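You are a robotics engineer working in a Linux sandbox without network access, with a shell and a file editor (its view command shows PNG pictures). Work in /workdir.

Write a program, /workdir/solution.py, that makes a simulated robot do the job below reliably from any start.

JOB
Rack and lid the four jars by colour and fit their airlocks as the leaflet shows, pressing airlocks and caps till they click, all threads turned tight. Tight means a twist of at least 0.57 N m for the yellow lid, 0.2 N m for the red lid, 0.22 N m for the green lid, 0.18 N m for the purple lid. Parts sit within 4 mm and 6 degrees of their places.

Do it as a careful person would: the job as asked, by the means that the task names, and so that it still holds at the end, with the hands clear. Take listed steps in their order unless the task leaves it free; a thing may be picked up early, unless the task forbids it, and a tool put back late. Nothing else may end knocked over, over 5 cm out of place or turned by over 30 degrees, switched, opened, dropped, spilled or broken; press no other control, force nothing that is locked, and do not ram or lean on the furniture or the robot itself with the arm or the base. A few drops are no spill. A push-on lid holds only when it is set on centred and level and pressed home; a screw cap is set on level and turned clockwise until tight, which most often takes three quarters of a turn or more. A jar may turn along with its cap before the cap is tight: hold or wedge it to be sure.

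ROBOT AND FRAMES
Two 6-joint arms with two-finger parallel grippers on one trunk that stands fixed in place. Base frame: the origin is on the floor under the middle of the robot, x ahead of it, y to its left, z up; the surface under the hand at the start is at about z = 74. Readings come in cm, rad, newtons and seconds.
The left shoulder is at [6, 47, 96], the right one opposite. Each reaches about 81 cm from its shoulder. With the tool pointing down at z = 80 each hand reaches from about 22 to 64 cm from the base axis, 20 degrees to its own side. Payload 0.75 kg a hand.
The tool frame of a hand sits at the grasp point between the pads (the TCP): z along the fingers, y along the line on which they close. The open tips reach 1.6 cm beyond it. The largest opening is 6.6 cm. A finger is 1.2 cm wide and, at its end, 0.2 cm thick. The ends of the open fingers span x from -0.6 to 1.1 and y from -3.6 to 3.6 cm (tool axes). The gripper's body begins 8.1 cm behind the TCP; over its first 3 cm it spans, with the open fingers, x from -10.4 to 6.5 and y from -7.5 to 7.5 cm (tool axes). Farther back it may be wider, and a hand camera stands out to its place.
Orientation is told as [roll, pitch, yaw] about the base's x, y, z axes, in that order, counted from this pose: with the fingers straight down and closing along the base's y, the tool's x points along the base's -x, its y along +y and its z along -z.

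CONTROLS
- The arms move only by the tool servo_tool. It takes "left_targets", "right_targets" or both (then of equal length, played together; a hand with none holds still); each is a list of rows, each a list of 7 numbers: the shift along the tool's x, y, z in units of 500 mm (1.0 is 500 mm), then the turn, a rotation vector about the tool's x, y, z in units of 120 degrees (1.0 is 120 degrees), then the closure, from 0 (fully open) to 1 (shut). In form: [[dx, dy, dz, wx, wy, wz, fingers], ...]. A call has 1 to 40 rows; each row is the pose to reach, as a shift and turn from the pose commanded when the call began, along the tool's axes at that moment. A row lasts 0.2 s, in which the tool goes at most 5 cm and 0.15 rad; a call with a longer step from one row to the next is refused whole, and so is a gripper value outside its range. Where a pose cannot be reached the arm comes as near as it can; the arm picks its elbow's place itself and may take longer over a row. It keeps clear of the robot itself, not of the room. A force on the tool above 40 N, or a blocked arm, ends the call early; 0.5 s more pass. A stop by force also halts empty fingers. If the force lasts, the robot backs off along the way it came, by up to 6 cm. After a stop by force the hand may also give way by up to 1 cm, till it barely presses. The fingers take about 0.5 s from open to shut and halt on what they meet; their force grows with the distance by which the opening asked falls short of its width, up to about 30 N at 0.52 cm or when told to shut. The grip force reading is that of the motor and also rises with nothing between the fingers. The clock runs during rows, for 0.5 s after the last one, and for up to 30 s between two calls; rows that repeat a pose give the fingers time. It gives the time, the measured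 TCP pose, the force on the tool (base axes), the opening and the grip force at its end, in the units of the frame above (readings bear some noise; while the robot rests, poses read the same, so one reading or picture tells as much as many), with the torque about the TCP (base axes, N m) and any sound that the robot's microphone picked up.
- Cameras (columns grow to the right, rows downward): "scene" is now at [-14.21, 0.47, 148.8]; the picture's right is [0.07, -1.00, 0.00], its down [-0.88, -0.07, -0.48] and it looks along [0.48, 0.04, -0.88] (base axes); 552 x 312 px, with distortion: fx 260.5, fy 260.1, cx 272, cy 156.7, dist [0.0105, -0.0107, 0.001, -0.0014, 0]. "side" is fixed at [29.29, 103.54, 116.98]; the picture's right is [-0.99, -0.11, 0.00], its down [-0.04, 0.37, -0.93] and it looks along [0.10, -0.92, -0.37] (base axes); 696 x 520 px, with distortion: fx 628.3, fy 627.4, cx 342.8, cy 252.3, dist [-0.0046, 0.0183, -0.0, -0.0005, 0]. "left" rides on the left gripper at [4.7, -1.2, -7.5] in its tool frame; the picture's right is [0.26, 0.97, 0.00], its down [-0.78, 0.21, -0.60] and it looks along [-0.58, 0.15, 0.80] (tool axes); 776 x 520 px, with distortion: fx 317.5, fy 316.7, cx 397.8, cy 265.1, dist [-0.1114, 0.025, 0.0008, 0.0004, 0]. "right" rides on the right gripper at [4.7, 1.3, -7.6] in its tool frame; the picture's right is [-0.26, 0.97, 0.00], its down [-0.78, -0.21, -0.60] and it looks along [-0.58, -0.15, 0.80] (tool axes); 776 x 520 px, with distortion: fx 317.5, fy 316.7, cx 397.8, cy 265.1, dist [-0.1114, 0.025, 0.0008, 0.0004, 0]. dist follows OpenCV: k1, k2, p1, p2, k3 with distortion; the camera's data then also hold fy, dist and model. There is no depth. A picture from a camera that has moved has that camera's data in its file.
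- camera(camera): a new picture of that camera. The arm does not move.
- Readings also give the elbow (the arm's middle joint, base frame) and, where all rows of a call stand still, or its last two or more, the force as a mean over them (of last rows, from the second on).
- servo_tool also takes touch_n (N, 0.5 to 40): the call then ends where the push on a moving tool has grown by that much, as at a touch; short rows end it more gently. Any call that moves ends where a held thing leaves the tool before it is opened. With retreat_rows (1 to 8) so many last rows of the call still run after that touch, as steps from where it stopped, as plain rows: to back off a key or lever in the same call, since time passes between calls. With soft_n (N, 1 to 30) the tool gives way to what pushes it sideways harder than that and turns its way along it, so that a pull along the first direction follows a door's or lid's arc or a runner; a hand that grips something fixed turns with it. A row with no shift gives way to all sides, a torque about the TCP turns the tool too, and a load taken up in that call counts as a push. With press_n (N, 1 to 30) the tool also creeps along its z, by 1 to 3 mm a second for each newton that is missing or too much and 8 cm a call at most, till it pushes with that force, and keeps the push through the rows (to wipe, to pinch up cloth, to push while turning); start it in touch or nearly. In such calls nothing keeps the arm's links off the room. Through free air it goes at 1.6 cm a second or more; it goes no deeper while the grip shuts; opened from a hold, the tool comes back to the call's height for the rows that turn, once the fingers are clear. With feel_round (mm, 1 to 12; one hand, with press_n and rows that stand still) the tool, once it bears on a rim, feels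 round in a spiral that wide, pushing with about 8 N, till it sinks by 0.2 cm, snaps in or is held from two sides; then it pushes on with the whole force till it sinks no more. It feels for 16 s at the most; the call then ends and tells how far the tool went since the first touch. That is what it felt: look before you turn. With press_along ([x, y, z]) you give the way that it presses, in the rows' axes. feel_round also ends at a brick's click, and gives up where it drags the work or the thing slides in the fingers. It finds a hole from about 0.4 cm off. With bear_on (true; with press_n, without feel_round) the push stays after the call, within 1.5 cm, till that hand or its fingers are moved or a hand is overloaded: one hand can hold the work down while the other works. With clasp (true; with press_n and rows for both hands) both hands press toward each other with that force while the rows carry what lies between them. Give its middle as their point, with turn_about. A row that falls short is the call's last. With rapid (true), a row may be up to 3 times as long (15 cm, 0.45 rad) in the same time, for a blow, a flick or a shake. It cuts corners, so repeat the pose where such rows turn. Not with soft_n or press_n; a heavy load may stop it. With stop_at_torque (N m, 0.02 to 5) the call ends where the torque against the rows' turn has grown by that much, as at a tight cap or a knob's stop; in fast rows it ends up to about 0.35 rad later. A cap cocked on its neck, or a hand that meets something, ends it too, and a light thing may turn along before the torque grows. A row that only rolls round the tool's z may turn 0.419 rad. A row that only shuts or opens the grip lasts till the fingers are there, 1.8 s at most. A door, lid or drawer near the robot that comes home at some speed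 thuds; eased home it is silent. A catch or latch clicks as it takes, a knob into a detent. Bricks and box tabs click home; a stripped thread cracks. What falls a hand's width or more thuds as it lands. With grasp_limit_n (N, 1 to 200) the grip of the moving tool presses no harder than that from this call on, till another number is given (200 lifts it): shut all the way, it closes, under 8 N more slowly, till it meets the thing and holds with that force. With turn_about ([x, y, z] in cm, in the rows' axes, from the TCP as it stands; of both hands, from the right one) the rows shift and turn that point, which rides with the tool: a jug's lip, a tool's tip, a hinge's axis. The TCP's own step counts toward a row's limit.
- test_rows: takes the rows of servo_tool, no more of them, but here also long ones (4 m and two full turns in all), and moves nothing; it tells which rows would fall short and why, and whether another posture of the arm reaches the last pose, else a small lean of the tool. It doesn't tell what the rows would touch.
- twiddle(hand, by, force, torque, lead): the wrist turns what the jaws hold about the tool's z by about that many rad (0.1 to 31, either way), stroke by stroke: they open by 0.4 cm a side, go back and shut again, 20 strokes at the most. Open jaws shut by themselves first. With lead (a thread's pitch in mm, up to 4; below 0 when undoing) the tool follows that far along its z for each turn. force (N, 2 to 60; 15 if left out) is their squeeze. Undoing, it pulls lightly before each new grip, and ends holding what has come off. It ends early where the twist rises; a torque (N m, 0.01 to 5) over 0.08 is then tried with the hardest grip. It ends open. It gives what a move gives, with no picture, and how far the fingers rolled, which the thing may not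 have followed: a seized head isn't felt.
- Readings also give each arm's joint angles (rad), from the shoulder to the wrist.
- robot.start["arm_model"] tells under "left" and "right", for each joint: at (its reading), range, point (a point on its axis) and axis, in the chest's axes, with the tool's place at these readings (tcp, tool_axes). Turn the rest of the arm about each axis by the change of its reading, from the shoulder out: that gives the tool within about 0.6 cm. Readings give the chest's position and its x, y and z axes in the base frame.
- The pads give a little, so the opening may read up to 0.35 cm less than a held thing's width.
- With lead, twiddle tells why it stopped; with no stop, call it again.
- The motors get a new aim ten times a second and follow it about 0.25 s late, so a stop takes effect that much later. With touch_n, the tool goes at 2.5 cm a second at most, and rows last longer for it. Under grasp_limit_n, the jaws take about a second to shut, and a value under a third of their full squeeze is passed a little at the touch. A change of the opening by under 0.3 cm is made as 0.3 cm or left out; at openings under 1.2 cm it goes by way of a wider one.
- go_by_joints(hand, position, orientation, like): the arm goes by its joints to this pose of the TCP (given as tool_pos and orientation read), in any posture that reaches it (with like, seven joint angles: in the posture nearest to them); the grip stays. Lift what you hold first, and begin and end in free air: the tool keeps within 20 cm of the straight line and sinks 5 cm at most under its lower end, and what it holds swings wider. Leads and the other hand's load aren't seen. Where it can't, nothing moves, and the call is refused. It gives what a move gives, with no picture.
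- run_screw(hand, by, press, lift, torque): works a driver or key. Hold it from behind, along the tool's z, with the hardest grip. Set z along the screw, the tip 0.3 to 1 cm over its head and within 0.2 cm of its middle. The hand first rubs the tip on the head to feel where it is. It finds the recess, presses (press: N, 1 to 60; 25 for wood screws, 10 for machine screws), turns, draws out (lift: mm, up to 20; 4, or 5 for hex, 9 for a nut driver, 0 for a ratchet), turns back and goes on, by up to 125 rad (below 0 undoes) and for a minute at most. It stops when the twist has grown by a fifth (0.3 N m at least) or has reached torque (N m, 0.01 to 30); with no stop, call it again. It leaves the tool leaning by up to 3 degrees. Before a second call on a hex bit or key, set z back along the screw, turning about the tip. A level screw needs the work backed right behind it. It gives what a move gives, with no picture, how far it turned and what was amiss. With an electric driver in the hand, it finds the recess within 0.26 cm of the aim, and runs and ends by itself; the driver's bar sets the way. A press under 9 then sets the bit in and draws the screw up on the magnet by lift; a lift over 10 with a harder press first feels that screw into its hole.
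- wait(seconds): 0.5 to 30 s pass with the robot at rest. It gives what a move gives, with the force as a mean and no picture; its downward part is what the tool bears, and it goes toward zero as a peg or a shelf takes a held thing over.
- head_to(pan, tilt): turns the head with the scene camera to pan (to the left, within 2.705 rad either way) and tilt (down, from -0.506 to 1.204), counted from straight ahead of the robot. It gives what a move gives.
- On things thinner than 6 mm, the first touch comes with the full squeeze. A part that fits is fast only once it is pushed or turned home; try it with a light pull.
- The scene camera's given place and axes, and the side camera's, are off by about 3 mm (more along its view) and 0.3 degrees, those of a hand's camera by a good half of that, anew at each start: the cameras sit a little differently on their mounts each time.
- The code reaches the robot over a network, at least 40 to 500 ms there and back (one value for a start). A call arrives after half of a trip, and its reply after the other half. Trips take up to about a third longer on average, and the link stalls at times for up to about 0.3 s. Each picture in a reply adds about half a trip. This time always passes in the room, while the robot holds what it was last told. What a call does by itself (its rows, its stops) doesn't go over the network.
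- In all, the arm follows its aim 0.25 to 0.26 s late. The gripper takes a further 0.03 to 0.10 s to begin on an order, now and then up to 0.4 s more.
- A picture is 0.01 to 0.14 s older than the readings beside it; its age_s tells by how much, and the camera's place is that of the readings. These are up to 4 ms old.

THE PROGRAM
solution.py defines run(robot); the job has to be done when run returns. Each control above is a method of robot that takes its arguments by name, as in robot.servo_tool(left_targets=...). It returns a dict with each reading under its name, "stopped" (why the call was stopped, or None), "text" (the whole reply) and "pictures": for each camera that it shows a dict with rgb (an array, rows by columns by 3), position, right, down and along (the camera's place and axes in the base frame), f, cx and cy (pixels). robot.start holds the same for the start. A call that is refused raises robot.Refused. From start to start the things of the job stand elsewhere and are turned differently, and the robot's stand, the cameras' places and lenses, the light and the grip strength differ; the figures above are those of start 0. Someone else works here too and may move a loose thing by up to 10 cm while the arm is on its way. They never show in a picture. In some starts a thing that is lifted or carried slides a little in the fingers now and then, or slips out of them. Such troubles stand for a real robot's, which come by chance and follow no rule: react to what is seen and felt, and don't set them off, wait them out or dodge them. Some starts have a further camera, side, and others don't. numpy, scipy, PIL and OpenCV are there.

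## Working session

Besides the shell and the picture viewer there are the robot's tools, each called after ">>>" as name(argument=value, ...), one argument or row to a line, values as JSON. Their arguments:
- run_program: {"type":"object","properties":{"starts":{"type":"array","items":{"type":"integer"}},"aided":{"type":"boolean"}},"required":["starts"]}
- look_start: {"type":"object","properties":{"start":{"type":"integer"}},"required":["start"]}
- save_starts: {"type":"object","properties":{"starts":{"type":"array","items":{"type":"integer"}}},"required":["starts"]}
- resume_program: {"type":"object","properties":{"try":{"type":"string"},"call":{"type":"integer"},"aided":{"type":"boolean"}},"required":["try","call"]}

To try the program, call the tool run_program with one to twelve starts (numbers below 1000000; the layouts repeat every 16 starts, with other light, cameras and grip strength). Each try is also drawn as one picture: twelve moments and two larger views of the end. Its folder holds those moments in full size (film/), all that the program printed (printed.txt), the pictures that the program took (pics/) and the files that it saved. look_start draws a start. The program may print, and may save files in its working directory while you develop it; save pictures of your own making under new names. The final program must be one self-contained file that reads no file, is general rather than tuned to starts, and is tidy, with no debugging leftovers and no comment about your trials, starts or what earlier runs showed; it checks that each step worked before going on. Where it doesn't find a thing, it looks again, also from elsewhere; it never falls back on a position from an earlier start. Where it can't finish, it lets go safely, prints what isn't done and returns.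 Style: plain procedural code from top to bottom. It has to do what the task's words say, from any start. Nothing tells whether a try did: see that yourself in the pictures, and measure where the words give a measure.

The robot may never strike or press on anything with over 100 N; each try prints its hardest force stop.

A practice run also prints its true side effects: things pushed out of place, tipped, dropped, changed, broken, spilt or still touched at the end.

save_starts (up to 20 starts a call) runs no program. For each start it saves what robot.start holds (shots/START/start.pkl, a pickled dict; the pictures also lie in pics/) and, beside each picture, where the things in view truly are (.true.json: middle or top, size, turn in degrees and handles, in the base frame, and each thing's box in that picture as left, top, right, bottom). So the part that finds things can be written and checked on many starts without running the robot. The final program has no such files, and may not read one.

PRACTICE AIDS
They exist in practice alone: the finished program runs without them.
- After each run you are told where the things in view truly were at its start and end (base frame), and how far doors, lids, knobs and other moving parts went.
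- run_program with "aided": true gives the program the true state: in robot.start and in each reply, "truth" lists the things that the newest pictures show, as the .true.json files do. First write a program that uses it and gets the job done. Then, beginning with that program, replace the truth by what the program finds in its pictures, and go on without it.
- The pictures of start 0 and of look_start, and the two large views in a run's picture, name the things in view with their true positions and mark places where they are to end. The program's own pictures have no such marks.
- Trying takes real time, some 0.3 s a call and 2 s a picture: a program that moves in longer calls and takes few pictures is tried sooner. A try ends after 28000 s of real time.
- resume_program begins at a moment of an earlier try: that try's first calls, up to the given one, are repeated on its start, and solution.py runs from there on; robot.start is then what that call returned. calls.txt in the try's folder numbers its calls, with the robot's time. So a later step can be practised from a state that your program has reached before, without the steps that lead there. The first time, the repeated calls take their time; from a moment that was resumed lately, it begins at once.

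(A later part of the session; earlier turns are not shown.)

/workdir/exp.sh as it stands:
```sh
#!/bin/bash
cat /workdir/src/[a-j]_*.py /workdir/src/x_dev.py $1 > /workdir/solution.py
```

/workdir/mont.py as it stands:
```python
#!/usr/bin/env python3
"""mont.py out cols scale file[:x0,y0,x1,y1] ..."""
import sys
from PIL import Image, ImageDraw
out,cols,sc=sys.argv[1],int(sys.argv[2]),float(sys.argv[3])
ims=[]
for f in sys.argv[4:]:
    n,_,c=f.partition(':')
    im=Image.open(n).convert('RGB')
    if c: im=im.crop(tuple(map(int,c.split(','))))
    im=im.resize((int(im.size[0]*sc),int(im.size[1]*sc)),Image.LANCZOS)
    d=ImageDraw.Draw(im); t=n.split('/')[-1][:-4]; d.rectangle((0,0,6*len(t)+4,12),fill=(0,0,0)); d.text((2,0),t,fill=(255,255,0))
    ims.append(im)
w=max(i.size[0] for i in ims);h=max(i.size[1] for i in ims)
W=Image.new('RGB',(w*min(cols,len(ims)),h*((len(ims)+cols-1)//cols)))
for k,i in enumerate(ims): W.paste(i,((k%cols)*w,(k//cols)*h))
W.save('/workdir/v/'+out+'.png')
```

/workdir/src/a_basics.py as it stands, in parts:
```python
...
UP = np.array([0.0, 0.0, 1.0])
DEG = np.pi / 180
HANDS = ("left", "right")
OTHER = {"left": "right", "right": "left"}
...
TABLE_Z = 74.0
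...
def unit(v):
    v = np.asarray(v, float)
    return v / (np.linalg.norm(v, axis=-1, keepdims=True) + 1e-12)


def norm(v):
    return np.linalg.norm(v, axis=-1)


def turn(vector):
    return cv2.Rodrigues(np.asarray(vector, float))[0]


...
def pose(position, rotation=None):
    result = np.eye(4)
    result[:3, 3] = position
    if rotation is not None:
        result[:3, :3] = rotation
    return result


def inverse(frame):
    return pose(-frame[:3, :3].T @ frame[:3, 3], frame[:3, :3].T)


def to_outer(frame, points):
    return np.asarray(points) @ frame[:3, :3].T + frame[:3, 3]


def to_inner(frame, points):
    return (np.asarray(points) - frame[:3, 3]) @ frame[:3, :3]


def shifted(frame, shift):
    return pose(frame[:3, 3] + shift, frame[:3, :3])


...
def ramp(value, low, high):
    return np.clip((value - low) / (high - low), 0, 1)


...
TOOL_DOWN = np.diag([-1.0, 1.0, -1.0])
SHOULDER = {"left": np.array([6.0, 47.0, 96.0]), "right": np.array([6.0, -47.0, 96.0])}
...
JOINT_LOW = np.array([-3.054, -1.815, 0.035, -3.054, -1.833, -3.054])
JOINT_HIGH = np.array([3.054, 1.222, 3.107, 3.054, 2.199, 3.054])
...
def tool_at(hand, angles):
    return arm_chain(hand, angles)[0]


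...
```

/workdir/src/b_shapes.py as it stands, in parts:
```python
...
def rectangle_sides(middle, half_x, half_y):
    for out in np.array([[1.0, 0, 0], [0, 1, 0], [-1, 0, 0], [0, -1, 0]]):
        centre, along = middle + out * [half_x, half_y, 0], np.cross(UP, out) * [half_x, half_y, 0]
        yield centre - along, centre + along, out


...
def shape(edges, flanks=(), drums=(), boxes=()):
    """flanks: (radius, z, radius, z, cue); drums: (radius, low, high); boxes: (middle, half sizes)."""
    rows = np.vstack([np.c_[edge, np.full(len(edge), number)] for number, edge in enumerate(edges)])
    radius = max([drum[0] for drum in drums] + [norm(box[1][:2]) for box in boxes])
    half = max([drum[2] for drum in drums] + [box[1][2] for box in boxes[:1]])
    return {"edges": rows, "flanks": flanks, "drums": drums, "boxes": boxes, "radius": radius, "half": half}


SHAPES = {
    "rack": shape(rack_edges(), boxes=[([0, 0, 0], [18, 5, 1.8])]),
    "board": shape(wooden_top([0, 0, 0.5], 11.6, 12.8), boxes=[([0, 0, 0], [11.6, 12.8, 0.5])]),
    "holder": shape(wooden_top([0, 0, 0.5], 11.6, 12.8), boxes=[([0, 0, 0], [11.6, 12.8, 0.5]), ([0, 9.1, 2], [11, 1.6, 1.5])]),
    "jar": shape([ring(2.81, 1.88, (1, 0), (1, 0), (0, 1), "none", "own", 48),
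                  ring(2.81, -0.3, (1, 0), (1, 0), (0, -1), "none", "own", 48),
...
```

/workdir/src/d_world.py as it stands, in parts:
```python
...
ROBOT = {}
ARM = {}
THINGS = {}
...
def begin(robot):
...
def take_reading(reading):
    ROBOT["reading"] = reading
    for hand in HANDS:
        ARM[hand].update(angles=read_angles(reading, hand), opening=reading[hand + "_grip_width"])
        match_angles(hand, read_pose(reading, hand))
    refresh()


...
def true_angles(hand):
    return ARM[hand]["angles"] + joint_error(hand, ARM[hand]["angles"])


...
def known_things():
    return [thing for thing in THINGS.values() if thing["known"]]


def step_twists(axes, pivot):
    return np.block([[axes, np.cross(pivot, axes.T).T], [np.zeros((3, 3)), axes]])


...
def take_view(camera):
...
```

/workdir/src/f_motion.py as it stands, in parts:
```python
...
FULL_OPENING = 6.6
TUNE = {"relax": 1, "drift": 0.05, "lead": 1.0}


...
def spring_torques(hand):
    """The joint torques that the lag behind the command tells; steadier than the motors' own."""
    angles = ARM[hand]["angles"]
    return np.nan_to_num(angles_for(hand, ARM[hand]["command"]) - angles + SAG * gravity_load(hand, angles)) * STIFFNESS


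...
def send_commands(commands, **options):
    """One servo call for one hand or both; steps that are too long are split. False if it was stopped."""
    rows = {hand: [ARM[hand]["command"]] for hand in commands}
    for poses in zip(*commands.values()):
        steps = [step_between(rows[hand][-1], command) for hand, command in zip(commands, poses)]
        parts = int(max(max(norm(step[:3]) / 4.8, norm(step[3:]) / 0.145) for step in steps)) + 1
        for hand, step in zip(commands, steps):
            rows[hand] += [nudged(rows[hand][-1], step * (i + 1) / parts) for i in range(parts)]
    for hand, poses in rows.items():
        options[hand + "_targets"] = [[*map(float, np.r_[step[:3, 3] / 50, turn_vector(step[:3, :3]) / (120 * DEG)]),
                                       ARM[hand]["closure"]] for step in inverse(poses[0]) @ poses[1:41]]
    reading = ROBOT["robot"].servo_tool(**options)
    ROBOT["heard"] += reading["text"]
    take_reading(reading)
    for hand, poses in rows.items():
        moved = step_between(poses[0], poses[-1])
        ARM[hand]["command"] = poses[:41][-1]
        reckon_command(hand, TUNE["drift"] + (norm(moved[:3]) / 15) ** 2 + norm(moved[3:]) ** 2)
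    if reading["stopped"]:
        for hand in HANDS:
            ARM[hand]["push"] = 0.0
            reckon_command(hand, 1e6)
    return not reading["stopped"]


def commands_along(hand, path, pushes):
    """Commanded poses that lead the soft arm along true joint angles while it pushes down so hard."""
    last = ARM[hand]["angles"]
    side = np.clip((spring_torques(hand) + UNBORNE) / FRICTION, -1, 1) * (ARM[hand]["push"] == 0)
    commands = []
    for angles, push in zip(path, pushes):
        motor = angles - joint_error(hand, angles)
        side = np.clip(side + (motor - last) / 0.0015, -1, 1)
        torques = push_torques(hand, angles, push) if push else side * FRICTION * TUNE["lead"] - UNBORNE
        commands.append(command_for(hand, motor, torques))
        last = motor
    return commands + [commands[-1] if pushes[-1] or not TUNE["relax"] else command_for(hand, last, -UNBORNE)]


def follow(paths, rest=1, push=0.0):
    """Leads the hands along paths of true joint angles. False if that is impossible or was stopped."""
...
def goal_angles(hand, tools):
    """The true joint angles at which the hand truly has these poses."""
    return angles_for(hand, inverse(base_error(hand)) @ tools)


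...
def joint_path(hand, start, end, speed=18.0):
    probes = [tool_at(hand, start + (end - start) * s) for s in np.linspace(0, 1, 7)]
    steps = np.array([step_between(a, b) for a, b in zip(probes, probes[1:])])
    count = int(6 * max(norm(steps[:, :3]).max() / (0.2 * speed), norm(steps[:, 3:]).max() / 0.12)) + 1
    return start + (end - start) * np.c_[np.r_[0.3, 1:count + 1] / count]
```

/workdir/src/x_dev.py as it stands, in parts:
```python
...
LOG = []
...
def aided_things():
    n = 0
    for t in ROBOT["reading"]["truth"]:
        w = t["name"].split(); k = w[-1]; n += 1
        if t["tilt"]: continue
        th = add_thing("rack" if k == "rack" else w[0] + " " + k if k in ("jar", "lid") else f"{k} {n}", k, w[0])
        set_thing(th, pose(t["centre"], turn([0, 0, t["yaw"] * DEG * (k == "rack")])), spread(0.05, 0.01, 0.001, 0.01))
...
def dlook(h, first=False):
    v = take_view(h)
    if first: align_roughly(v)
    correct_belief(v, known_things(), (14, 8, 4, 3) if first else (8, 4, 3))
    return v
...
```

View /workdir/v/a.png

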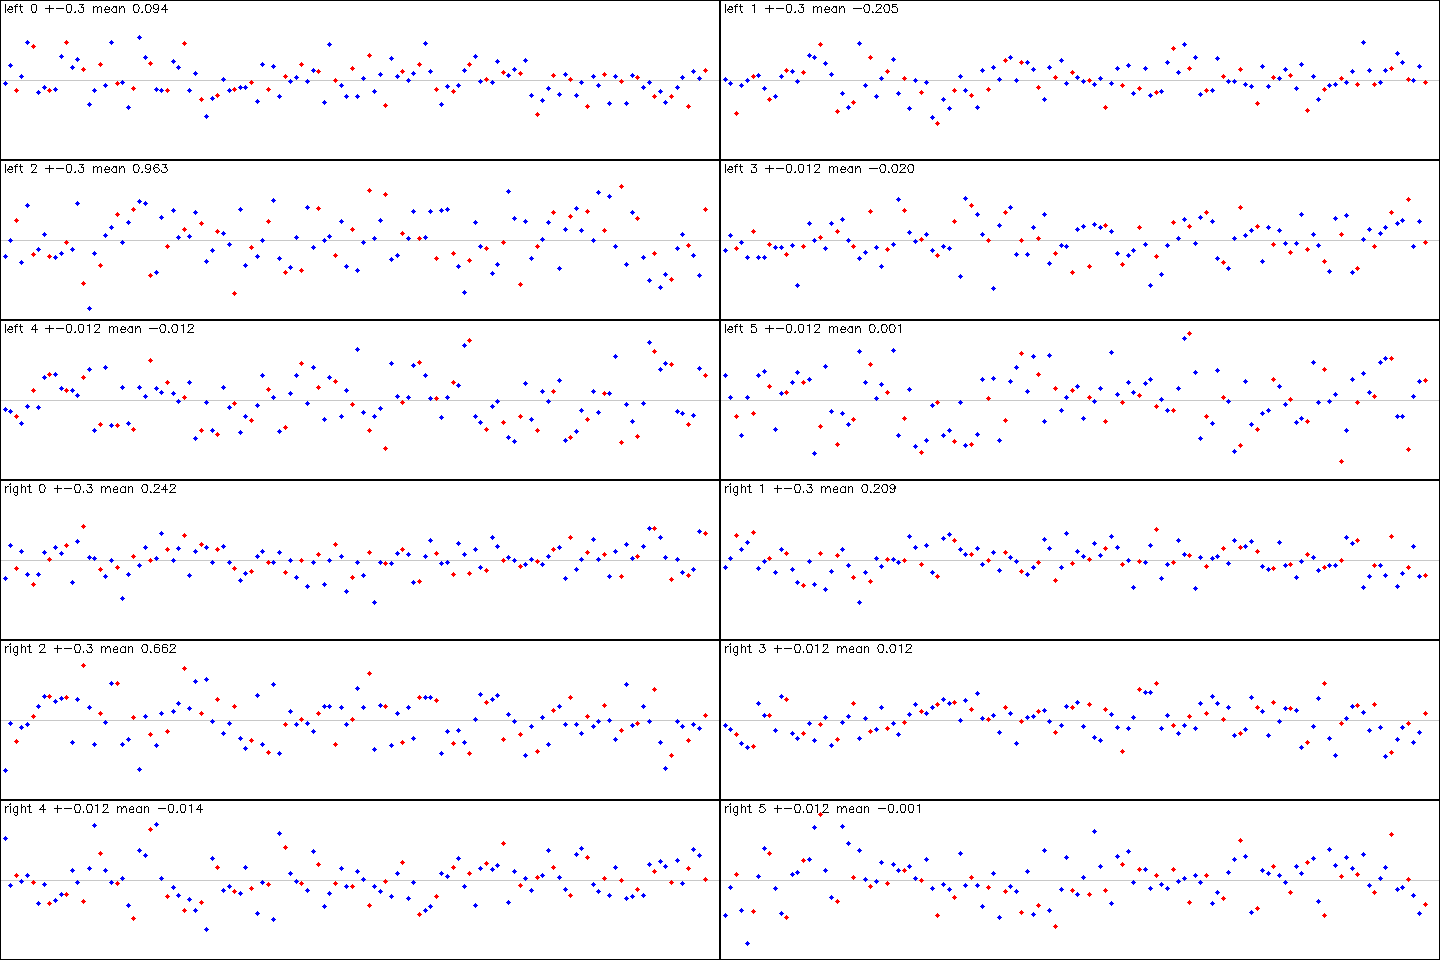

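```bash
cd /workdir && python3 - <<'E'
p='src/f_motion.py';s=open(p).read()
s=s.replace('TUNE = {"relax": 1, "drift": 0.05, "lead": 1.0}\n','').replace('TUNE["drift"]','0.4').replace(' * TUNE["lead"]','').replace(' or not TUNE["relax"]','')
s=s.replace('"""The joint torques that the lag behind the command tells; steadier than the motors\' own."""','"""The joint torques that the lag behind the command tells."""')
open(p,'w').write(s)
E
ls runs/004_start7/pics | tail -8; ls runs/008_start48/pics | grep side; ./mont.py a 2 1.3 runs/008_start48/pics/$(ls runs/008_start48/pics | grep 'side.png' | sed -n 2p):150,30,696,400 runs/008_start48/pics/$(ls runs/008_start48/pics | grep 'side.png' | sed -n 3p):150,30,696,400 runs/008_start0/pics/$(ls runs/008_start0/pics | grep 'side.png' | sed -n 3p):150,30,696,400 runs/009_start16/pics/$(ls runs/009_start16/pics | grep 'side.png' | sed -n 2p):150,30,696,400
```

```text
150_left.json
150_left.png
151_right.json
151_right.png
154_left.json
154_left.png
155_right.json
155_right.png
000_side.json
000_side.png
019_side.json
019_side.png
115_side.json
115_side.png
131_side.json
131_side.png
153_side.json
153_side.png
162_side.json
162_side.png
184_side.json
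184_side.png
198_side.json
198_side.png
```

View /workdir/v/a.png

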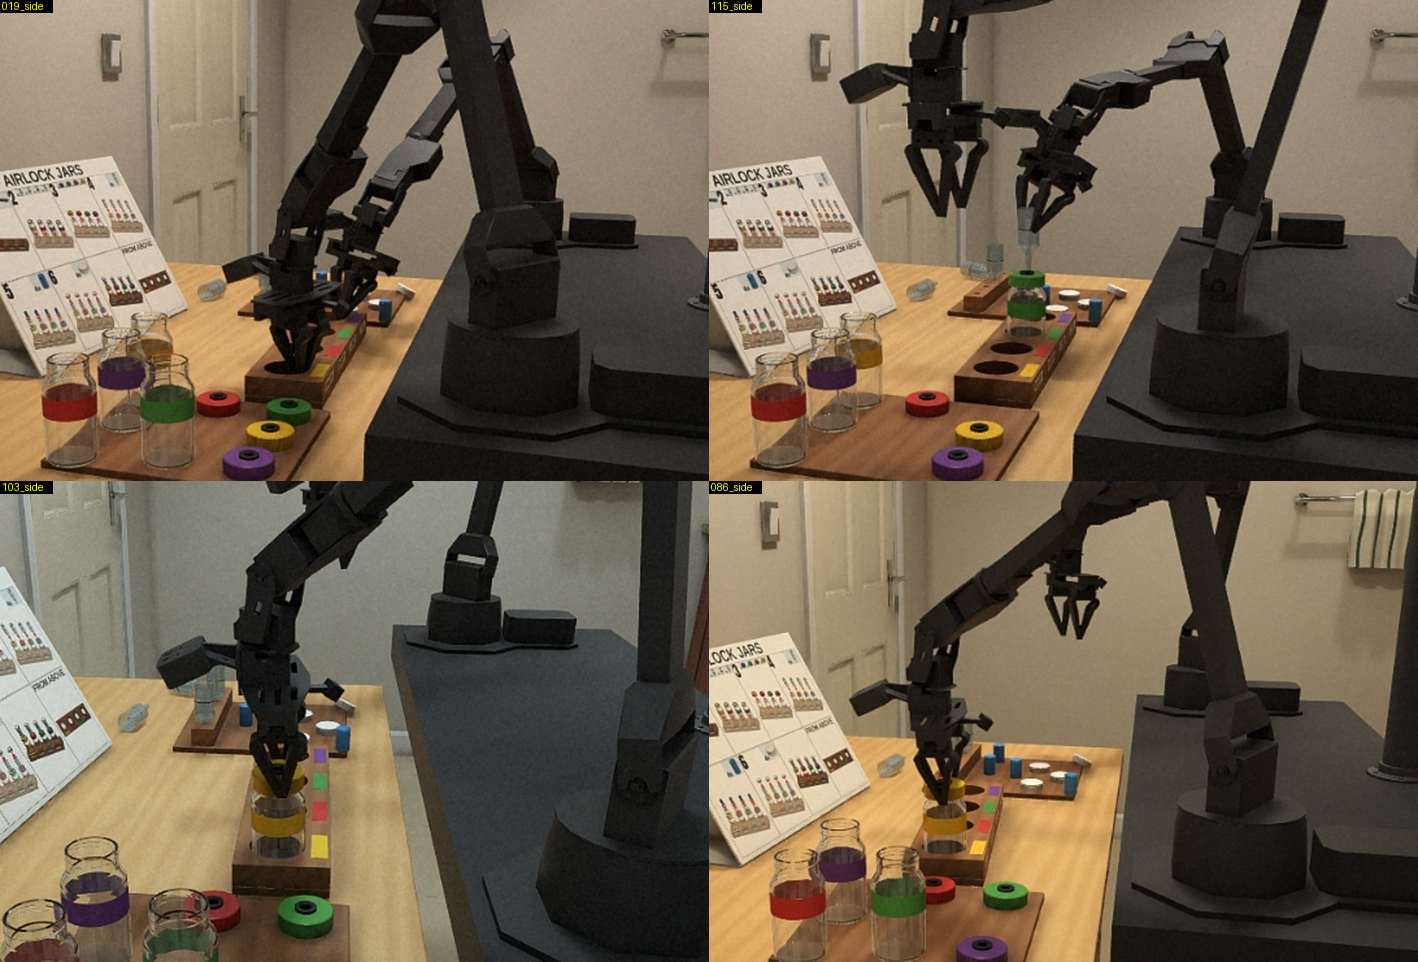

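```bash
cd /workdir && cat > src/g_space.py <<'E'


# ---------------------------------------------------------------- keeping clear
# A hand is a set of balls: x, y, z in its tool frame, and radius.

BODY = np.array([[x, y, -9.6, 2.3] for x in (-1.5, 1.5) for y in (-6, -3, 0, 3, 6)]
                + [[5.4, y, -8.4, 2.0] for y in (-1.3, 1.3)]
                + [[0, 0, -13, 3.9], [0, 0, -16.5, 3.9], [0, 0, -20, 4.5], [-4.5, 0, -13.5, 2.6], [-8, 0, -12.8, 3.8]])
FINGER_SLICES = np.array([[1.7, 0.55, 0.0, 0.3], [0.7, 0.85, 0.1, 0.7], [-0.5, 1.2, 0.2, 1.2], [-2.0, 1.5, 0.35, 1.8],
                          [-3.6, 1.9, 0.5, 2.4], [-5.2, 2.4, 0.65, 3.1], [-7.0, 2.2, 0.75, 3.4]])
PLATFORM = {"drums": [], "boxes": [([-19.5, 0, 70], [40, 70, 13.3])]}
ENOUGH_ROOM = 2.5
FURNITURE = []


def hand_balls(opening):
    fingers = [[0.3 + across * half, side * (opening / 2 + out), z, 0] for z, half, inner, outer in FINGER_SLICES
               for side in (-1, 1) for across, out in ((-1, inner), (1, inner), (-1, outer), (0, outer), (1, outer))]
    return np.vstack([fingers, BODY])


def surface_points(kind):
    angle = np.arange(12) * np.pi / 6
    points = [np.c_[radius * np.cos(angle), radius * np.sin(angle), 0 * angle + z]
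              for radius, low, high in SHAPES[kind]["drums"] for z in np.linspace(low, high, int((high - low) / 2) + 2)]
    for middle, half in SHAPES[kind]["boxes"]:
        points += [np.linspace(a, b, int(norm(b - a)) + 1) for z in (0.5 - half[2], half[2])
                   for a, b, _ in rectangle_sides(middle + z * UP, *half[:2])]
    return np.vstack(points)


def distance_to(solid, points):
    """How far points, given in a shape's own frame, lie outside it."""
    beyond = [abs(points - middle) - half for middle, half in solid["boxes"]]
    beyond += [np.stack([norm(points[..., :2]) - radius, abs(points[..., 2] - (low + high) / 2) - (high - low) / 2], -1)
               for radius, low, high in solid["drums"]]
    return np.min([norm(np.maximum(b, 0)) + np.minimum(b.max(-1), 0) for b in beyond], 0)


def room_around(points, radii, ignore=()):
    """For each set of balls, the least distance to the furniture and to the things at rest."""
    room = np.full(points.shape[:-1], ENOUGH_ROOM) + radii
    solids = [(SHAPES[thing["kind"]], thing["pose"]) for thing in known_things()
              if thing["name"] not in ignore and not hand_holding(thing)]
    for solid, frame in solids + FURNITURE + [(PLATFORM, np.eye(4))]:
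        reach = np.hypot(solid.get("radius", np.inf), solid.get("half", 0)) + room
        near = (abs(points[..., 1] - frame[1, 3]) < reach) & (abs(points[..., 0] - frame[0, 3]) < reach)
        if near.any():
            room[near] = np.minimum(room[near], distance_to(solid, to_inner(frame, points[near])))
    return (room - radii).min(-1)


def placed_balls(tools, balls):
    return balls[:, :3] @ np.swapaxes(tools[..., :3, :3], -1, -2) + tools[..., None, :3, 3]


def clearance(tools, balls, ignore=()):
    points = placed_balls(tools, balls)
    return np.minimum(room_around(points, balls[:, 3], ignore), (points[..., 2] - balls[:, 3]).min(-1) - TABLE_Z)


def laden_balls(hand):
    loads = [to_outer(inverse(ARM[hand]["tool"]) @ thing["pose"], surface_points(thing["kind"]))
             for thing in known_things() if hand_holding(thing) == hand]
    return np.vstack([hand_balls(ARM[hand]["opening"])] + [np.c_[load, np.zeros(len(load))] for load in loads])


def posture_cost(hand, tools):
    """How awkward each pose is for the arm; infinite where it can't be held."""
    angles = goal_angles(hand, tools)
    stretch = norm(tools[..., :3, 3] - 19.98 * tools[..., :3, 2] - SHOULDER[hand])
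    fold = angles[..., 4] - 0.6 * np.minimum(np.cos(angles[..., 5]), 0)
    fine = ((angles > JOINT_LOW + 0.22) & (angles < JOINT_HIGH - [0.1, 0.07, 0.1, 0.7, 0.2, 0.22])).all(-1)
    fine &= (angles[..., 4] > 0.36) & (stretch < 58.7) & (fold < 2.2)
    cost = (np.maximum(stretch - 51, 0) / 3.5) ** 2 + 2 * ramp(-angles[..., 4], -0.65, -0.36) + 0.06 * angles[..., 5] ** 2
    return np.where(fine, cost, np.inf)


def pointing(heading, tilt):
    """The tool's axes when it points down, leant by tilt toward the heading, its camera on the near side."""
    return turn([0, 0, heading]) @ turn([0, -tilt, 0]) @ TOOL_DOWN


def raised_angles(hand, tool, height):
    inward = unit((SHOULDER[hand] - tool[:3, 3]) * [1, 1, 0])
    tools = np.array([shifted(tool, (height - tool[2, 3]) * UP + inward * back) for back in range(25)])
    return goal_angles(hand, tools[np.argmax(posture_cost(hand, tools) < 5)])


def travel(hand, goal, speed=18.0):
    """Moves to the goal by the lowest route that keeps clear of everything."""
    tool, balls = ARM[hand]["tool"], laden_balls(hand)
    start, end = true_angles(hand), goal_angles(hand, goal)
    ends = np.array([tool, goal])
    heights = max(tool[2, 3], goal[2, 3]) + np.array([0, 3, 6, 10, 14, 19])
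    routes = [[start, end]] + [[start, raised_angles(hand, tool, z), raised_angles(hand, goal, z), end] for z in heights]
    room_at_ends, tried = clearance(ends, balls), []
    for stops in routes:
        if not np.isnan(stops).any():
            path = np.vstack([joint_path(hand, a, b, speed) for a, b in zip(stops, stops[1:])])
            tools = np.array([tool_at(hand, angles) for angles in np.r_[path, (path[1:] + path[:-1]) / 2]])
            wanted = (room_at_ends - 0.3 + 0.25 * norm(tools[:, None, :3, 3] - ends[:, :3, 3])).min(1)
            tried.append(((clearance(tools, balls) - np.minimum(wanted, 2.0)).min(), path))
            if tried[-1][0] >= 0:
                break
    margin, path = max(tried, key=lambda route: route[0], default=(-np.inf, None))
    return margin > -1.2 and follow({hand: path})


def park(hand):
    side = np.sign(SHOULDER[hand][1])
    spot = pose([28, 50 * side, 105], pointing(0, 0.1))
    return norm(ARM[hand]["tool"][:3, 3] - spot[:3, 3]) < 6 or travel(hand, spot, 22)


def go_to_see(hand, point, distance, slant=25, swing=0):
    """Puts the hand's camera so far from the point; it looks down at about this slant and swing, in degrees."""
    bearing = np.arctan2(*(point - SHOULDER[hand])[1::-1])
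    turns = np.array([[a, b] for a in range(-90, 91, 15) for b in range(-20, 51, 10)])
    spot = ARM[hand]["mount"][:3, 3] * [1, 0, 1] + distance * np.array([-0.28, 0, 0.96])
    tools = np.array([pose(point, pointing(bearing + a * DEG, b * DEG)) @ pose(-spot) for a, b in turns])
    cost = posture_cost(hand, tools) + (((turns - [swing, slant - 16]) / [25, 12]) ** 2).sum(1)
    cost += 40 * (ENOUGH_ROOM - clearance(tools, laden_balls(hand)))
    return cost.min() < 60 and park(OTHER[hand]) and travel(hand, tools[np.argmin(cost)])
E
python3 - <<'E'
p='/workdir/src/d_world.py';s=open(p).read()
s=s.replace('''def step_twists(''','''def hand_holding(thing):
    return thing["on"] if thing["on"] in HANDS + (None,) else hand_holding(THINGS[thing["on"]])


def step_twists(''')
open(p,'w').write(s)
E
cat > ex/e7.py <<'E'
def experiment(robot):
    begin(robot); aided_things(); views = []
    def snap(tag, h, first=False):
        v = dlook(h, first) if h != "scene" else take_view(h)
        views.append((tag, len(LOG) - 1, {k: v[k] for k in ("frame", "told", "camera", "lens")}, {k: ARM[k]["tool"] for k in HANDS}))
    for h in HANDS: park(h)
    take_reading(robot.head_to(pan=0.1, tilt=0.9)); snap("scene", "scene")
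    R = THINGS["rack"]["pose"][:3, 3].copy(); T = ROBOT["reading"]["truth"]
    FURNITURE.append(({"drums": [], "boxes": [([75, R[1] + 3, 80], [13, 22, 16])]}, np.eye(4)))
    for h, s in (("left", 1), ("right", -1)):
        for sl, sw in ((25, 0), (35, 55), (15, -55)):
            print(go_to_see(h, R + [0, 6 * s, 0], 28, sl, sw), end=" "); snap("calib", h, True)
        B = R + [-2, 32 * s, 0]
        for p, sl, sw in ((B, 15, 0), (B + [6, -4 * s, 0], 30, -40 * s), (B + [14, 6 * s, 0], 20, 25 * s)):
            print(go_to_see(h, p, 28, sl, sw), end=" "); snap("survey", h)
        for t in T:
            if t["tilt"] > 10 and (t["centre"][1] - R[1]) * s > 0:
                for sl, sw in ((15, 0), (35, 60), (35, -60)):
                    print(go_to_see(h, np.array(t["centre"]), 22 if h == "right" else 25, sl, sw), end=" "); snap("close " + t["name"], h)
    pickle.dump((views, ROBOT["reading"]["truth"]), open("views.pkl", "wb"))
E
./exp.sh ex/e7.py
```

```text
(no output)
```

>>> run_program(
  starts=[1,3,5,6,8,9,11,12,14,15],
  aided=true,
)

```text
start 1: the program ran to its end; ended at 82 s after 41 calls; force stops 0; side effects: none; picture: runs/011_start1/film.png
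truly, at the start (base frame, cm): jar rack middle [49.1, 3.3, 75.8], turned -91.0 degrees; yellow banded jar middle [53.4, 27.2, 80.5], turned -90.0 degrees; blue float middle [43.1, -28.5, 76.7], turned -56.0 degrees; red banded jar middle [52.2, 46.3, 80.5], turned 17.0 degrees; blue float middle [38.8, -26.6, 76.7], turned 90.0 degrees; green banded jar middle [43.5, 44.1, 80.5], turned -107.0 degrees; blue float middle [46.9, -35.7, 76.7], turned -72.0 degrees; purple banded jar middle [65.8, 37.5, 76.7], turned -92.0 degrees; blue float middle [42.7, -39.2, 76.7], turned -23.0 degrees; yellow lid middle [41.2, 35.5, 75.9], turned -25.0 degrees; clear airlock middle [53.1, -22.3, 79.8], turned -90.0 degrees; white dust cap middle [39.7, -20.6, 75.6], turned 127.0 degrees; red lid middle [44.6, 27.2, 75.9], turned -90.0 degrees; clear airlock middle [53.1, -28.1, 79.8], turned -90.0 degrees; white dust cap middle [31.1, -28.7, 75.4], turned -160.0 degrees; green lid middle [35.8, 27.2, 75.9], turned -90.0 degrees
truly, at the end (base frame, cm): jar rack middle [49.1, 3.3, 75.8], turned -91.0 degrees; yellow banded jar middle [53.4, 27.2, 80.5], turned -90.0 degrees; blue float middle [43.1, -28.5, 76.7], turned -56.0 degrees; red banded jar middle [52.2, 46.3, 80.5], turned 17.0 degrees; blue float middle [38.8, -26.6, 76.7], turned 90.0 degrees; green banded jar middle [43.5, 44.1, 80.5], turned -107.0 degrees; blue float middle [46.9, -35.7, 76.7], turned -72.0 degrees; purple banded jar middle [65.8, 37.5, 76.7], turned -92.0 degrees; blue float middle [42.7, -39.2, 76.7], turned -23.0 degrees; yellow lid middle [41.2, 35.5, 75.9], turned -25.0 degrees; clear airlock middle [53.1, -22.3, 79.8], turned -90.0 degrees; white dust cap middle [39.7, -20.6, 75.6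], turned 127.0 degrees; red lid middle [44.6, 27.2, 75.9], turned -90.0 degrees; clear airlock middle [53.1, -28.1, 79.8], turned -90.0 degrees; white dust cap middle [31.1, -28.7, 75.4], turned -160.0 degrees; green lid middle [35.8, 27.2, 75.9], turned -90.0 degrees
True True True True True True True True True True True True True True True True True True

start 3: the program ran to its end; ended at 83 s after 41 calls; force stops 0; side effects: none; picture: runs/011_start3/film.png
truly, at the start (base frame, cm): jar rack middle [47.4, 2.8, 75.8], turned -87.0 degrees; yellow banded jar middle [53.0, 27.4, 80.5], turned -92.0 degrees; blue float middle [48.6, -34.9, 76.7], turned -92.0 degrees; red banded jar middle [61.4, 45.0, 79.5], turned 164.0 degrees; blue float middle [39.0, -27.5, 76.7], turned 158.0 degrees; green banded jar middle [43.8, 44.1, 80.5], turned -140.0 degrees; blue float middle [46.8, -24.1, 76.7], turned 39.0 degrees; purple banded jar middle [53.2, 35.2, 80.5], turned -92.0 degrees; blue float middle [52.6, -45.1, 75.1], turned -179.0 degrees; yellow lid middle [34.1, 35.6, 75.9], turned -101.0 degrees; clear airlock middle [53.1, -22.3, 79.8], turned -90.0 degrees; white dust cap middle [39.1, -22.3, 75.6], turned -90.0 degrees; red lid middle [44.0, 33.1, 75.9], turned 70.0 degrees; clear airlock middle [53.1, -28.1, 79.8], turned -90.0 degrees; white dust cap middle [30.9, -25.4, 75.3], turned 47.0 degrees; green lid middle [35.4, 28.0, 75.9], turned -92.0 degrees
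truly, at the end (base frame, cm): jar rack middle [47.4, 2.8, 75.8], turned -87.0 degrees; yellow banded jar middle [53.0, 27.4, 80.5], turned -92.0 degrees; blue float middle [48.6, -34.9, 76.7], turned -92.0 degrees; red banded jar middle [61.4, 45.0, 79.5], turned 164.0 degrees; blue float middle [39.0, -27.5, 76.7], turned 158.0 degrees; green banded jar middle [43.8, 44.1, 80.5], turned -140.0 degrees; blue float middle [46.8, -24.1, 76.7], turned 39.0 degrees; purple banded jar middle [53.2, 35.2, 80.5], turned -92.0 degrees; blue float middle [52.6, -45.1, 75.1], turned -179.0 degrees; yellow lid middle [34.1, 35.6, 75.9], turned -101.0 degrees; clear airlock middle [53.1, -22.3, 79.8], turned -90.0 degrees; white dust cap middle [39.1, -22.3, 75.6], turned -90.0 degrees; red lid middle [44.0, 33.1, 75.9], turned 70.0 degrees; clear airlock middle [53.1, -28.1, 79.8], turned -90.0 degrees; white dust cap middle [30.9, -25.4, 75.3], turned 47.0 degrees; green lid middle [35.4, 28.0, 75.9], turned -92.0 degrees
True True True True True True True True True True True True True True True True True True

start 5: the program ran to its end; ended at 71 s after 35 calls; force stops 0; side effects: none; picture: runs/011_start5/film.png
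truly, at the start (base frame, cm): jar rack middle [48.0, 17.1, 75.8], turned -89.0 degrees; yellow banded jar middle [53.4, 42.2, 80.5], turned -90.0 degrees; blue float middle [48.7, -19.1, 76.7], turned 39.0 degrees; red banded jar middle [61.3, 62.4, 79.5], turned -82.0 degrees; blue float middle [47.0, -5.6, 76.7], turned 136.0 degrees; green banded jar middle [41.6, 70.5, 76.7], turned 179.0 degrees; blue float middle [40.3, -13.8, 76.7], turned -130.0 degrees; purple banded jar middle [53.7, 52.0, 80.5], turned 22.0 degrees; blue float middle [45.1, -24.7, 76.7], turned -90.0 degrees; yellow lid middle [32.5, 50.6, 75.9], turned 165.0 degrees; clear airlock middle [53.1, -7.3, 79.8], turned -90.0 degrees; white dust cap middle [39.1, -7.3, 75.6], turned -90.0 degrees; red lid middle [43.5, 43.2, 75.9], turned -8.0 degrees; clear airlock middle [53.1, -13.1, 79.8], turned -90.0 degrees; white dust cap middle [32.5, -13.1, 75.6], turned -61.0 degrees; green lid middle [35.8, 42.2, 75.9], turned -90.0 degrees
truly, at the end (base frame, cm): jar rack middle [48.0, 17.1, 75.8], turned -89.0 degrees; yellow banded jar middle [53.4, 42.2, 80.5], turned -90.0 degrees; blue float middle [48.7, -19.1, 76.7], turned 39.0 degrees; red banded jar middle [61.3, 62.4, 79.5], turned -82.0 degrees; blue float middle [47.0, -5.6, 76.7], turned 136.0 degrees; green banded jar middle [41.6, 70.5, 76.7], turned 179.0 degrees; blue float middle [40.3, -13.8, 76.7], turned -130.0 degrees; purple banded jar middle [53.7, 52.0, 80.5], turned 22.0 degrees; blue float middle [45.1, -24.7, 76.7], turned -90.0 degrees; yellow lid middle [32.5, 50.6, 75.9], turned 165.0 degrees; clear airlock middle [53.1, -7.3, 79.8], turned -90.0 degrees; white dust cap middle [39.1, -7.3, 75.6], turned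 -90.0 degrees; red lid middle [43.5, 43.2, 75.9], turned -8.0 degrees; clear airlock middle [53.1, -13.1, 79.8], turned -90.0 degrees; white dust cap middle [32.5, -13.1, 75.6], turned -61.0 degrees; green lid middle [35.8, 42.2, 75.9], turned -90.0 degrees
True True True True True True True True True True True True True True True

start 6: the program ran to its end; ended at 87 s after 35 calls; force stops 0; side effects: none; picture: runs/011_start6/film.png
truly, at the start (base frame, cm): jar rack middle [45.9, -2.5, 75.8], turned -89.0 degrees; yellow banded jar middle [53.4, 22.2, 80.5], turned -90.0 degrees; blue float middle [45.7, -26.0, 76.7], turned 67.0 degrees; red banded jar middle [52.8, 40.6, 80.5], turned 173.0 degrees; blue float middle [29.7, -36.4, 75.1], turned -91.0 degrees; green banded jar middle [44.6, 37.8, 80.5], turned -90.0 degrees; blue float middle [36.6, -34.0, 76.7], turned 176.0 degrees; purple banded jar middle [53.4, 30.0, 80.5], turned -90.0 degrees; blue float middle [45.5, -41.5, 76.7], turned -60.0 degrees; yellow lid middle [32.5, 30.5, 75.9], turned -53.0 degrees; clear airlock middle [53.1, -27.3, 79.8], turned -90.0 degrees; white dust cap middle [39.1, -27.3, 75.6], turned -90.0 degrees; red lid middle [44.6, 22.2, 75.9], turned -90.0 degrees; clear airlock middle [53.1, -33.1, 79.8], turned -90.0 degrees; white dust cap middle [31.8, -29.7, 75.6], turned 7.0 degrees; green lid middle [35.8, 22.2, 75.9], turned -90.0 degrees
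truly, at the end (base frame, cm): jar rack middle [45.9, -2.5, 75.8], turned -89.0 degrees; yellow banded jar middle [53.4, 22.2, 80.5], turned -90.0 degrees; blue float middle [45.7, -26.0, 76.7], turned 67.0 degrees; red banded jar middle [52.8, 40.6, 80.5], turned 173.0 degrees; blue float middle [29.7, -36.4, 75.1], turned -91.0 degrees; green banded jar middle [44.6, 37.8, 80.5], turned -90.0 degrees; blue float middle [36.6, -34.0, 76.7], turned 176.0 degrees; purple banded jar middle [53.4, 30.0, 80.5], turned -90.0 degrees; blue float middle [45.5, -41.5, 76.7], turned -60.0 degrees; yellow lid middle [32.5, 30.5, 75.9], turned -53.0 degrees; clear airlock middle [53.1, -27.3, 79.8], turned -90.0 degrees; white dust cap middle [39.1, -27.3, 75.6], turned -90.0 degrees; red lid middle [44.6, 22.2, 75.9], turned -90.0 degrees; clear airlock middle [53.1, -33.1, 79.8], turned -90.0 degrees; white dust cap middle [31.8, -29.7, 75.6], turned 7.0 degrees; green lid middle [35.8, 22.2, 75.9], turned -90.0 degrees
True True True True True True True True True True True True True True True

start 8: the program ran to its end; ended at 65 s after 35 calls; force stops 0; side effects: none; picture: runs/011_start8/film.png
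truly, at the start (base frame, cm): jar rack middle [49.6, 12.0, 75.8], turned -90.0 degrees; yellow banded jar middle [53.4, 37.2, 80.5], turned -90.0 degrees; blue float middle [47.6, -24.8, 76.7], turned 76.0 degrees; red banded jar middle [67.4, 52.3, 76.8], turned -89.0 degrees; blue float middle [47.1, -14.3, 76.7], turned -132.0 degrees; green banded jar middle [44.5, 48.2, 80.5], turned -89.0 degrees; blue float middle [32.5, -11.3, 76.7], turned -157.0 degrees; purple banded jar middle [53.4, 45.0, 80.5], turned -90.0 degrees; blue float middle [41.7, -31.0, 76.7], turned 153.0 degrees; yellow lid middle [35.8, 45.0, 75.9], turned -90.0 degrees; clear airlock middle [53.1, -12.3, 79.8], turned -90.0 degrees; white dust cap middle [40.9, -12.4, 75.6], turned 125.0 degrees; red lid middle [44.6, 37.2, 75.9], turned -90.0 degrees; clear airlock middle [53.1, -18.1, 79.8], turned -90.0 degrees; white dust cap middle [34.6, -18.1, 75.6], turned -90.0 degrees; green lid middle [35.8, 37.2, 75.9], turned -90.0 degrees
truly, at the end (base frame, cm): jar rack middle [49.6, 12.0, 75.8], turned -90.0 degrees; yellow banded jar middle [53.4, 37.2, 80.5], turned -90.0 degrees; blue float middle [47.6, -24.8, 76.7], turned 76.0 degrees; red banded jar middle [67.4, 52.3, 76.8], turned -89.0 degrees; blue float middle [47.1, -14.3, 76.7], turned -132.0 degrees; green banded jar middle [44.5, 48.2, 80.5], turned -89.0 degrees; blue float middle [32.5, -11.3, 76.7], turned -157.0 degrees; purple banded jar middle [53.4, 45.0, 80.5], turned -90.0 degrees; blue float middle [41.7, -31.0, 76.7], turned 153.0 degrees; yellow lid middle [35.8, 45.0, 75.9], turned -90.0 degrees; clear airlock middle [53.1, -12.3, 79.8], turned -90.0 degrees; white dust cap middle [40.9, -12.4,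 75.6], turned 125.0 degrees; red lid middle [44.6, 37.2, 75.9], turned -90.0 degrees; clear airlock middle [53.1, -18.1, 79.8], turned -90.0 degrees; white dust cap middle [34.6, -18.1, 75.6], turned -90.0 degrees; green lid middle [35.8, 37.2, 75.9], turned -90.0 degrees
True True True True True True True True True True True True True True True

start 9: the program ran to its end; ended at 63 s after 29 calls; force stops 0; side effects: none; picture: runs/011_start9/film.png
truly, at the start (base frame, cm): jar rack middle [40.0, 7.1, 75.8], turned -94.0 degrees; yellow banded jar middle [48.4, 32.2, 80.5], turned -90.0 degrees; blue float middle [40.7, -18.4, 76.7], turned 46.0 degrees; red banded jar middle [56.5, 47.0, 79.5], turned -173.0 degrees; blue float middle [40.2, -24.0, 76.7], turned 9.0 degrees; green banded jar middle [39.9, 42.0, 80.5], turned -1.0 degrees; blue float middle [40.1, -28.9, 76.7], turned -90.0 degrees; purple banded jar middle [48.4, 40.0, 80.5], turned -90.0 degrees; blue float middle [54.0, -26.6, 75.7], turned 1.0 degrees; yellow lid middle [30.8, 40.0, 75.9], turned -90.0 degrees; clear airlock middle [48.1, -17.3, 79.8], turned -90.0 degrees; white dust cap middle [34.1, -17.3, 75.6], turned -90.0 degrees; red lid middle [37.5, 32.1, 75.9], turned -87.0 degrees; clear airlock middle [48.1, -23.1, 79.8], turned -90.0 degrees; white dust cap middle [27.3, -27.2, 75.6], turned -154.0 degrees; green lid middle [30.8, 32.2, 75.9], turned -90.0 degrees
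truly, at the end (base frame, cm): jar rack middle [40.0, 7.1, 75.8], turned -94.0 degrees; yellow banded jar middle [48.4, 32.2, 80.5], turned -90.0 degrees; blue float middle [40.7, -18.4, 76.7], turned 46.0 degrees; red banded jar middle [56.5, 47.0, 79.5], turned -173.0 degrees; blue float middle [40.2, -24.0, 76.7], turned 9.0 degrees; green banded jar middle [39.9, 42.0, 80.5], turned -1.0 degrees; blue float middle [40.1, -28.9, 76.7], turned -90.0 degrees; purple banded jar middle [48.4, 40.0, 80.5], turned -90.0 degrees; blue float middle [54.0, -26.6, 75.7], turned 1.0 degrees; yellow lid middle [30.8, 40.0, 75.9], turned -90.0 degrees; clear airlock middle [48.1, -17.3, 79.8], turned -90.0 degrees; white dust cap middle [34.1, -17.3, 75.6], turned -90.0 degrees; red lid middle [37.5, 32.1, 75.9], turned -87.0 degrees; clear airlock middle [48.1, -23.1, 79.8], turned -90.0 degrees; white dust cap middle [27.3, -27.2, 75.6], turned -154.0 degrees; green lid middle [30.8, 32.2, 75.9], turned -90.0 degrees
True True True True True True True True True True True True

start 11: the program ran to its end; ended at 85 s after 41 calls; force stops 0; side effects: none; picture: runs/011_start11/film.png
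truly, at the start (base frame, cm): jar rack middle [40.6, 8.3, 75.8], turned -88.0 degrees; yellow banded jar middle [48.4, 32.2, 80.5], turned -90.0 degrees; blue float middle [41.4, -16.2, 76.7], turned 32.0 degrees; red banded jar middle [61.4, 52.5, 76.8], turned -68.0 degrees; blue float middle [41.5, -28.4, 76.7], turned -134.0 degrees; green banded jar middle [39.6, 41.8, 80.5], turned -2.0 degrees; blue float middle [24.8, -29.2, 75.1], turned -87.0 degrees; purple banded jar middle [48.4, 40.0, 80.5], turned -90.0 degrees; blue float middle [54.1, -37.7, 75.7], turned -163.0 degrees; yellow lid middle [30.8, 40.0, 75.9], turned -90.0 degrees; clear airlock middle [48.1, -17.3, 79.8], turned -90.0 degrees; white dust cap middle [34.1, -17.3, 75.6], turned -90.0 degrees; red lid middle [39.8, 33.9, 75.9], turned 41.0 degrees; clear airlock middle [48.1, -23.1, 79.8], turned -90.0 degrees; white dust cap middle [29.6, -23.1, 75.6], turned -90.0 degrees; green lid middle [30.8, 32.2, 75.9], turned -90.0 degrees
truly, at the end (base frame, cm): jar rack middle [40.6, 8.3, 75.8], turned -88.0 degrees; yellow banded jar middle [48.4, 32.2, 80.5], turned -90.0 degrees; blue float middle [41.4, -16.2, 76.7], turned 32.0 degrees; red banded jar middle [61.4, 52.5, 76.8], turned -68.0 degrees; blue float middle [41.5, -28.4, 76.7], turned -134.0 degrees; green banded jar middle [39.6, 41.8, 80.5], turned -2.0 degrees; blue float middle [24.8, -29.2, 75.1], turned -87.0 degrees; purple banded jar middle [48.4, 40.0, 80.5], turned -90.0 degrees; blue float middle [54.1, -37.7, 75.7], turned -163.0 degrees; yellow lid middle [30.8, 40.0, 75.9], turned -90.0 degrees; clear airlock middle [48.1, -17.3, 79.8], turned -90.0 degrees; white dust cap middle [34.1, -17.3, 75.6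], turned -90.0 degrees; red lid middle [39.8, 33.9, 75.9], turned 41.0 degrees; clear airlock middle [48.1, -23.1, 79.8], turned -90.0 degrees; white dust cap middle [29.6, -23.1, 75.6], turned -90.0 degrees; green lid middle [30.8, 32.2, 75.9], turned -90.0 degrees
True True True True True True True True True True True True True True True True True True

start 12: the program ran to its end; ended at 87 s after 41 calls; force stops 0; side effects: none; picture: runs/011_start12/film.png
truly, at the start (base frame, cm): jar rack middle [44.7, 1.3, 75.8], turned -93.0 degrees; yellow banded jar middle [53.4, 27.2, 80.5], turned -90.0 degrees; blue float middle [40.2, -27.4, 76.7], turned 115.0 degrees; red banded jar middle [55.3, 43.3, 80.5], turned -22.0 degrees; blue float middle [59.9, -31.0, 75.1], turned 96.0 degrees; green banded jar middle [41.8, 55.1, 76.8], turned 2.0 degrees; blue float middle [44.2, -32.2, 76.7], turned 66.0 degrees; purple banded jar middle [53.4, 35.0, 80.5], turned -90.0 degrees; blue float middle [30.5, -34.4, 75.7], turned -141.0 degrees; yellow lid middle [35.8, 35.0, 75.9], turned -90.0 degrees; clear airlock middle [53.1, -22.3, 79.8], turned -90.0 degrees; white dust cap middle [39.1, -22.3, 75.6], turned -90.0 degrees; red lid middle [43.1, 32.9, 75.9], turned 113.0 degrees; clear airlock middle [53.1, -28.1, 79.8], turned -90.0 degrees; white dust cap middle [33.0, -26.5, 75.6], turned -163.0 degrees; green lid middle [35.8, 27.2, 75.9], turned -90.0 degrees
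truly, at the end (base frame, cm): jar rack middle [44.7, 1.3, 75.8], turned -93.0 degrees; yellow banded jar middle [53.4, 27.2, 80.5], turned -90.0 degrees; blue float middle [40.2, -27.4, 76.7], turned 115.0 degrees; red banded jar middle [55.3, 43.3, 80.5], turned -22.0 degrees; blue float middle [59.9, -31.0, 75.1], turned 96.0 degrees; green banded jar middle [41.8, 55.1, 76.8], turned 2.0 degrees; blue float middle [44.2, -32.2, 76.7], turned 66.0 degrees; purple banded jar middle [53.4, 35.0, 80.5], turned -90.0 degrees; blue float middle [30.5, -34.4, 75.7], turned -141.0 degrees; yellow lid middle [35.8, 35.0, 75.9], turned -90.0 degrees; clear airlock middle [53.1, -22.3, 79.8], turned -90.0 degrees; white dust cap middle [39.1, -22.3, 75.6], turned -90.0 degrees; red lid middle [43.1, 32.9, 75.9], turned 113.0 degrees; clear airlock middle [53.1, -28.1, 79.8], turned -90.0 degrees; white dust cap middle [33.0, -26.5, 75.6], turned -163.0 degrees; green lid middle [35.8, 27.2, 75.9], turned -90.0 degrees
True True True True True True True True True True True True True True True True True True

start 14: the program ran to its end; ended at 84 s after 41 calls; force stops 0; side effects: none; picture: runs/011_start14/film.png
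truly, at the start (base frame, cm): jar rack middle [49.6, -3.0, 75.8], turned -90.0 degrees; yellow banded jar middle [53.4, 22.2, 80.5], turned -90.0 degrees; blue float middle [32.7, -26.1, 76.7], turned -83.0 degrees; red banded jar middle [57.3, 40.7, 80.5], turned -123.0 degrees; blue float middle [45.1, -33.1, 76.7], turned -90.0 degrees; green banded jar middle [42.0, 41.0, 80.5], turned 136.0 degrees; blue float middle [44.3, -40.1, 76.7], turned -75.0 degrees; purple banded jar middle [66.3, 25.7, 76.8], turned 94.0 degrees; blue float middle [53.8, -50.9, 75.1], turned 177.0 degrees; yellow lid middle [35.8, 30.0, 75.9], turned -90.0 degrees; clear airlock middle [53.1, -27.3, 79.8], turned -90.0 degrees; white dust cap middle [39.1, -27.3, 75.6], turned -90.0 degrees; red lid middle [45.1, 26.0, 75.9], turned -80.0 degrees; clear airlock middle [53.1, -33.1, 79.8], turned -90.0 degrees; white dust cap middle [37.3, -33.1, 75.6], turned -171.0 degrees; green lid middle [35.8, 22.2, 75.9], turned -90.0 degrees
truly, at the end (base frame, cm): jar rack middle [49.6, -3.0, 75.8], turned -90.0 degrees; yellow banded jar middle [53.4, 22.2, 80.5], turned -90.0 degrees; blue float middle [32.7, -26.1, 76.7], turned -83.0 degrees; red banded jar middle [57.3, 40.7, 80.5], turned -123.0 degrees; blue float middle [45.1, -33.1, 76.7], turned -90.0 degrees; green banded jar middle [42.0, 41.0, 80.5], turned 136.0 degrees; blue float middle [44.3, -40.1, 76.7], turned -75.0 degrees; purple banded jar middle [66.3, 25.7, 76.8], turned 94.0 degrees; blue float middle [53.8, -50.9, 75.1], turned 177.0 degrees; yellow lid middle [35.8, 30.0, 75.9], turned -90.0 degrees; clear airlock middle [53.1, -27.3, 79.8], turned -90.0 degrees; white dust cap middle [39.1, -27.3, 75.6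], turned -90.0 degrees; red lid middle [45.1, 26.0, 75.9], turned -80.0 degrees; clear airlock middle [53.1, -33.1, 79.8], turned -90.0 degrees; white dust cap middle [37.3, -33.1, 75.6], turned -171.0 degrees; green lid middle [35.8, 22.2, 75.9], turned -90.0 degrees
True True True True True True True True True True True True True True True True True True

start 15: the program ran to its end; ended at 81 s after 35 calls; force stops 0; side effects: none; picture: runs/011_start15/film.png
truly, at the start (base frame, cm): jar rack middle [45.8, 7.4, 75.8], turned -101.0 degrees; yellow banded jar middle [53.3, 33.9, 80.5], turned -87.0 degrees; blue float middle [47.0, -18.4, 76.7], turned -58.0 degrees; red banded jar middle [59.5, 48.8, 79.5], turned 1.0 degrees; blue float middle [29.9, -18.4, 75.1], turned -88.0 degrees; green banded jar middle [43.7, 49.0, 80.5], turned -87.0 degrees; blue float middle [39.4, -24.4, 76.7], turned 92.0 degrees; purple banded jar middle [52.9, 41.7, 80.5], turned -87.0 degrees; blue float middle [55.9, -33.0, 76.7], turned 179.0 degrees; yellow lid middle [35.3, 40.7, 75.9], turned -87.0 degrees; clear airlock middle [53.1, -17.3, 79.8], turned -90.0 degrees; white dust cap middle [41.3, -15.5, 75.6], turned 169.0 degrees; red lid middle [44.5, 33.4, 75.9], turned -87.0 degrees; clear airlock middle [53.1, -23.1, 79.8], turned -90.0 degrees; white dust cap middle [34.6, -23.1, 75.6], turned -90.0 degrees; green lid middle [35.7, 32.9, 75.9], turned -87.0 degrees
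truly, at the end (base frame, cm): jar rack middle [45.8, 7.4, 75.8], turned -101.0 degrees; yellow banded jar middle [53.3, 33.9, 80.5], turned -87.0 degrees; blue float middle [47.0, -18.4, 76.7], turned -58.0 degrees; red banded jar middle [59.5, 48.8, 79.5], turned 1.0 degrees; blue float middle [29.9, -18.4, 75.1], turned -88.0 degrees; green banded jar middle [43.7, 49.0, 80.5], turned -87.0 degrees; blue float middle [39.4, -24.4, 76.7], turned 92.0 degrees; purple banded jar middle [52.9, 41.7, 80.5], turned -87.0 degrees; blue float middle [55.9, -33.0, 76.7], turned 179.0 degrees; yellow lid middle [35.3, 40.7, 75.9], turned -87.0 degrees; clear airlock middle [53.1, -17.3, 79.8], turned -90.0 degrees; white dust cap middle [41.3, -15.5, 75.6], turned 169.0 degrees; red lid middle [44.5, 33.4, 75.9], turned -87.0 degrees; clear airlock middle [53.1, -23.1, 79.8], turned -90.0 degrees; white dust cap middle [34.6, -23.1, 75.6], turned -90.0 degrees; green lid middle [35.7, 32.9, 75.9], turned -87.0 degrees
True True True True True True True True True True True True True True True
```

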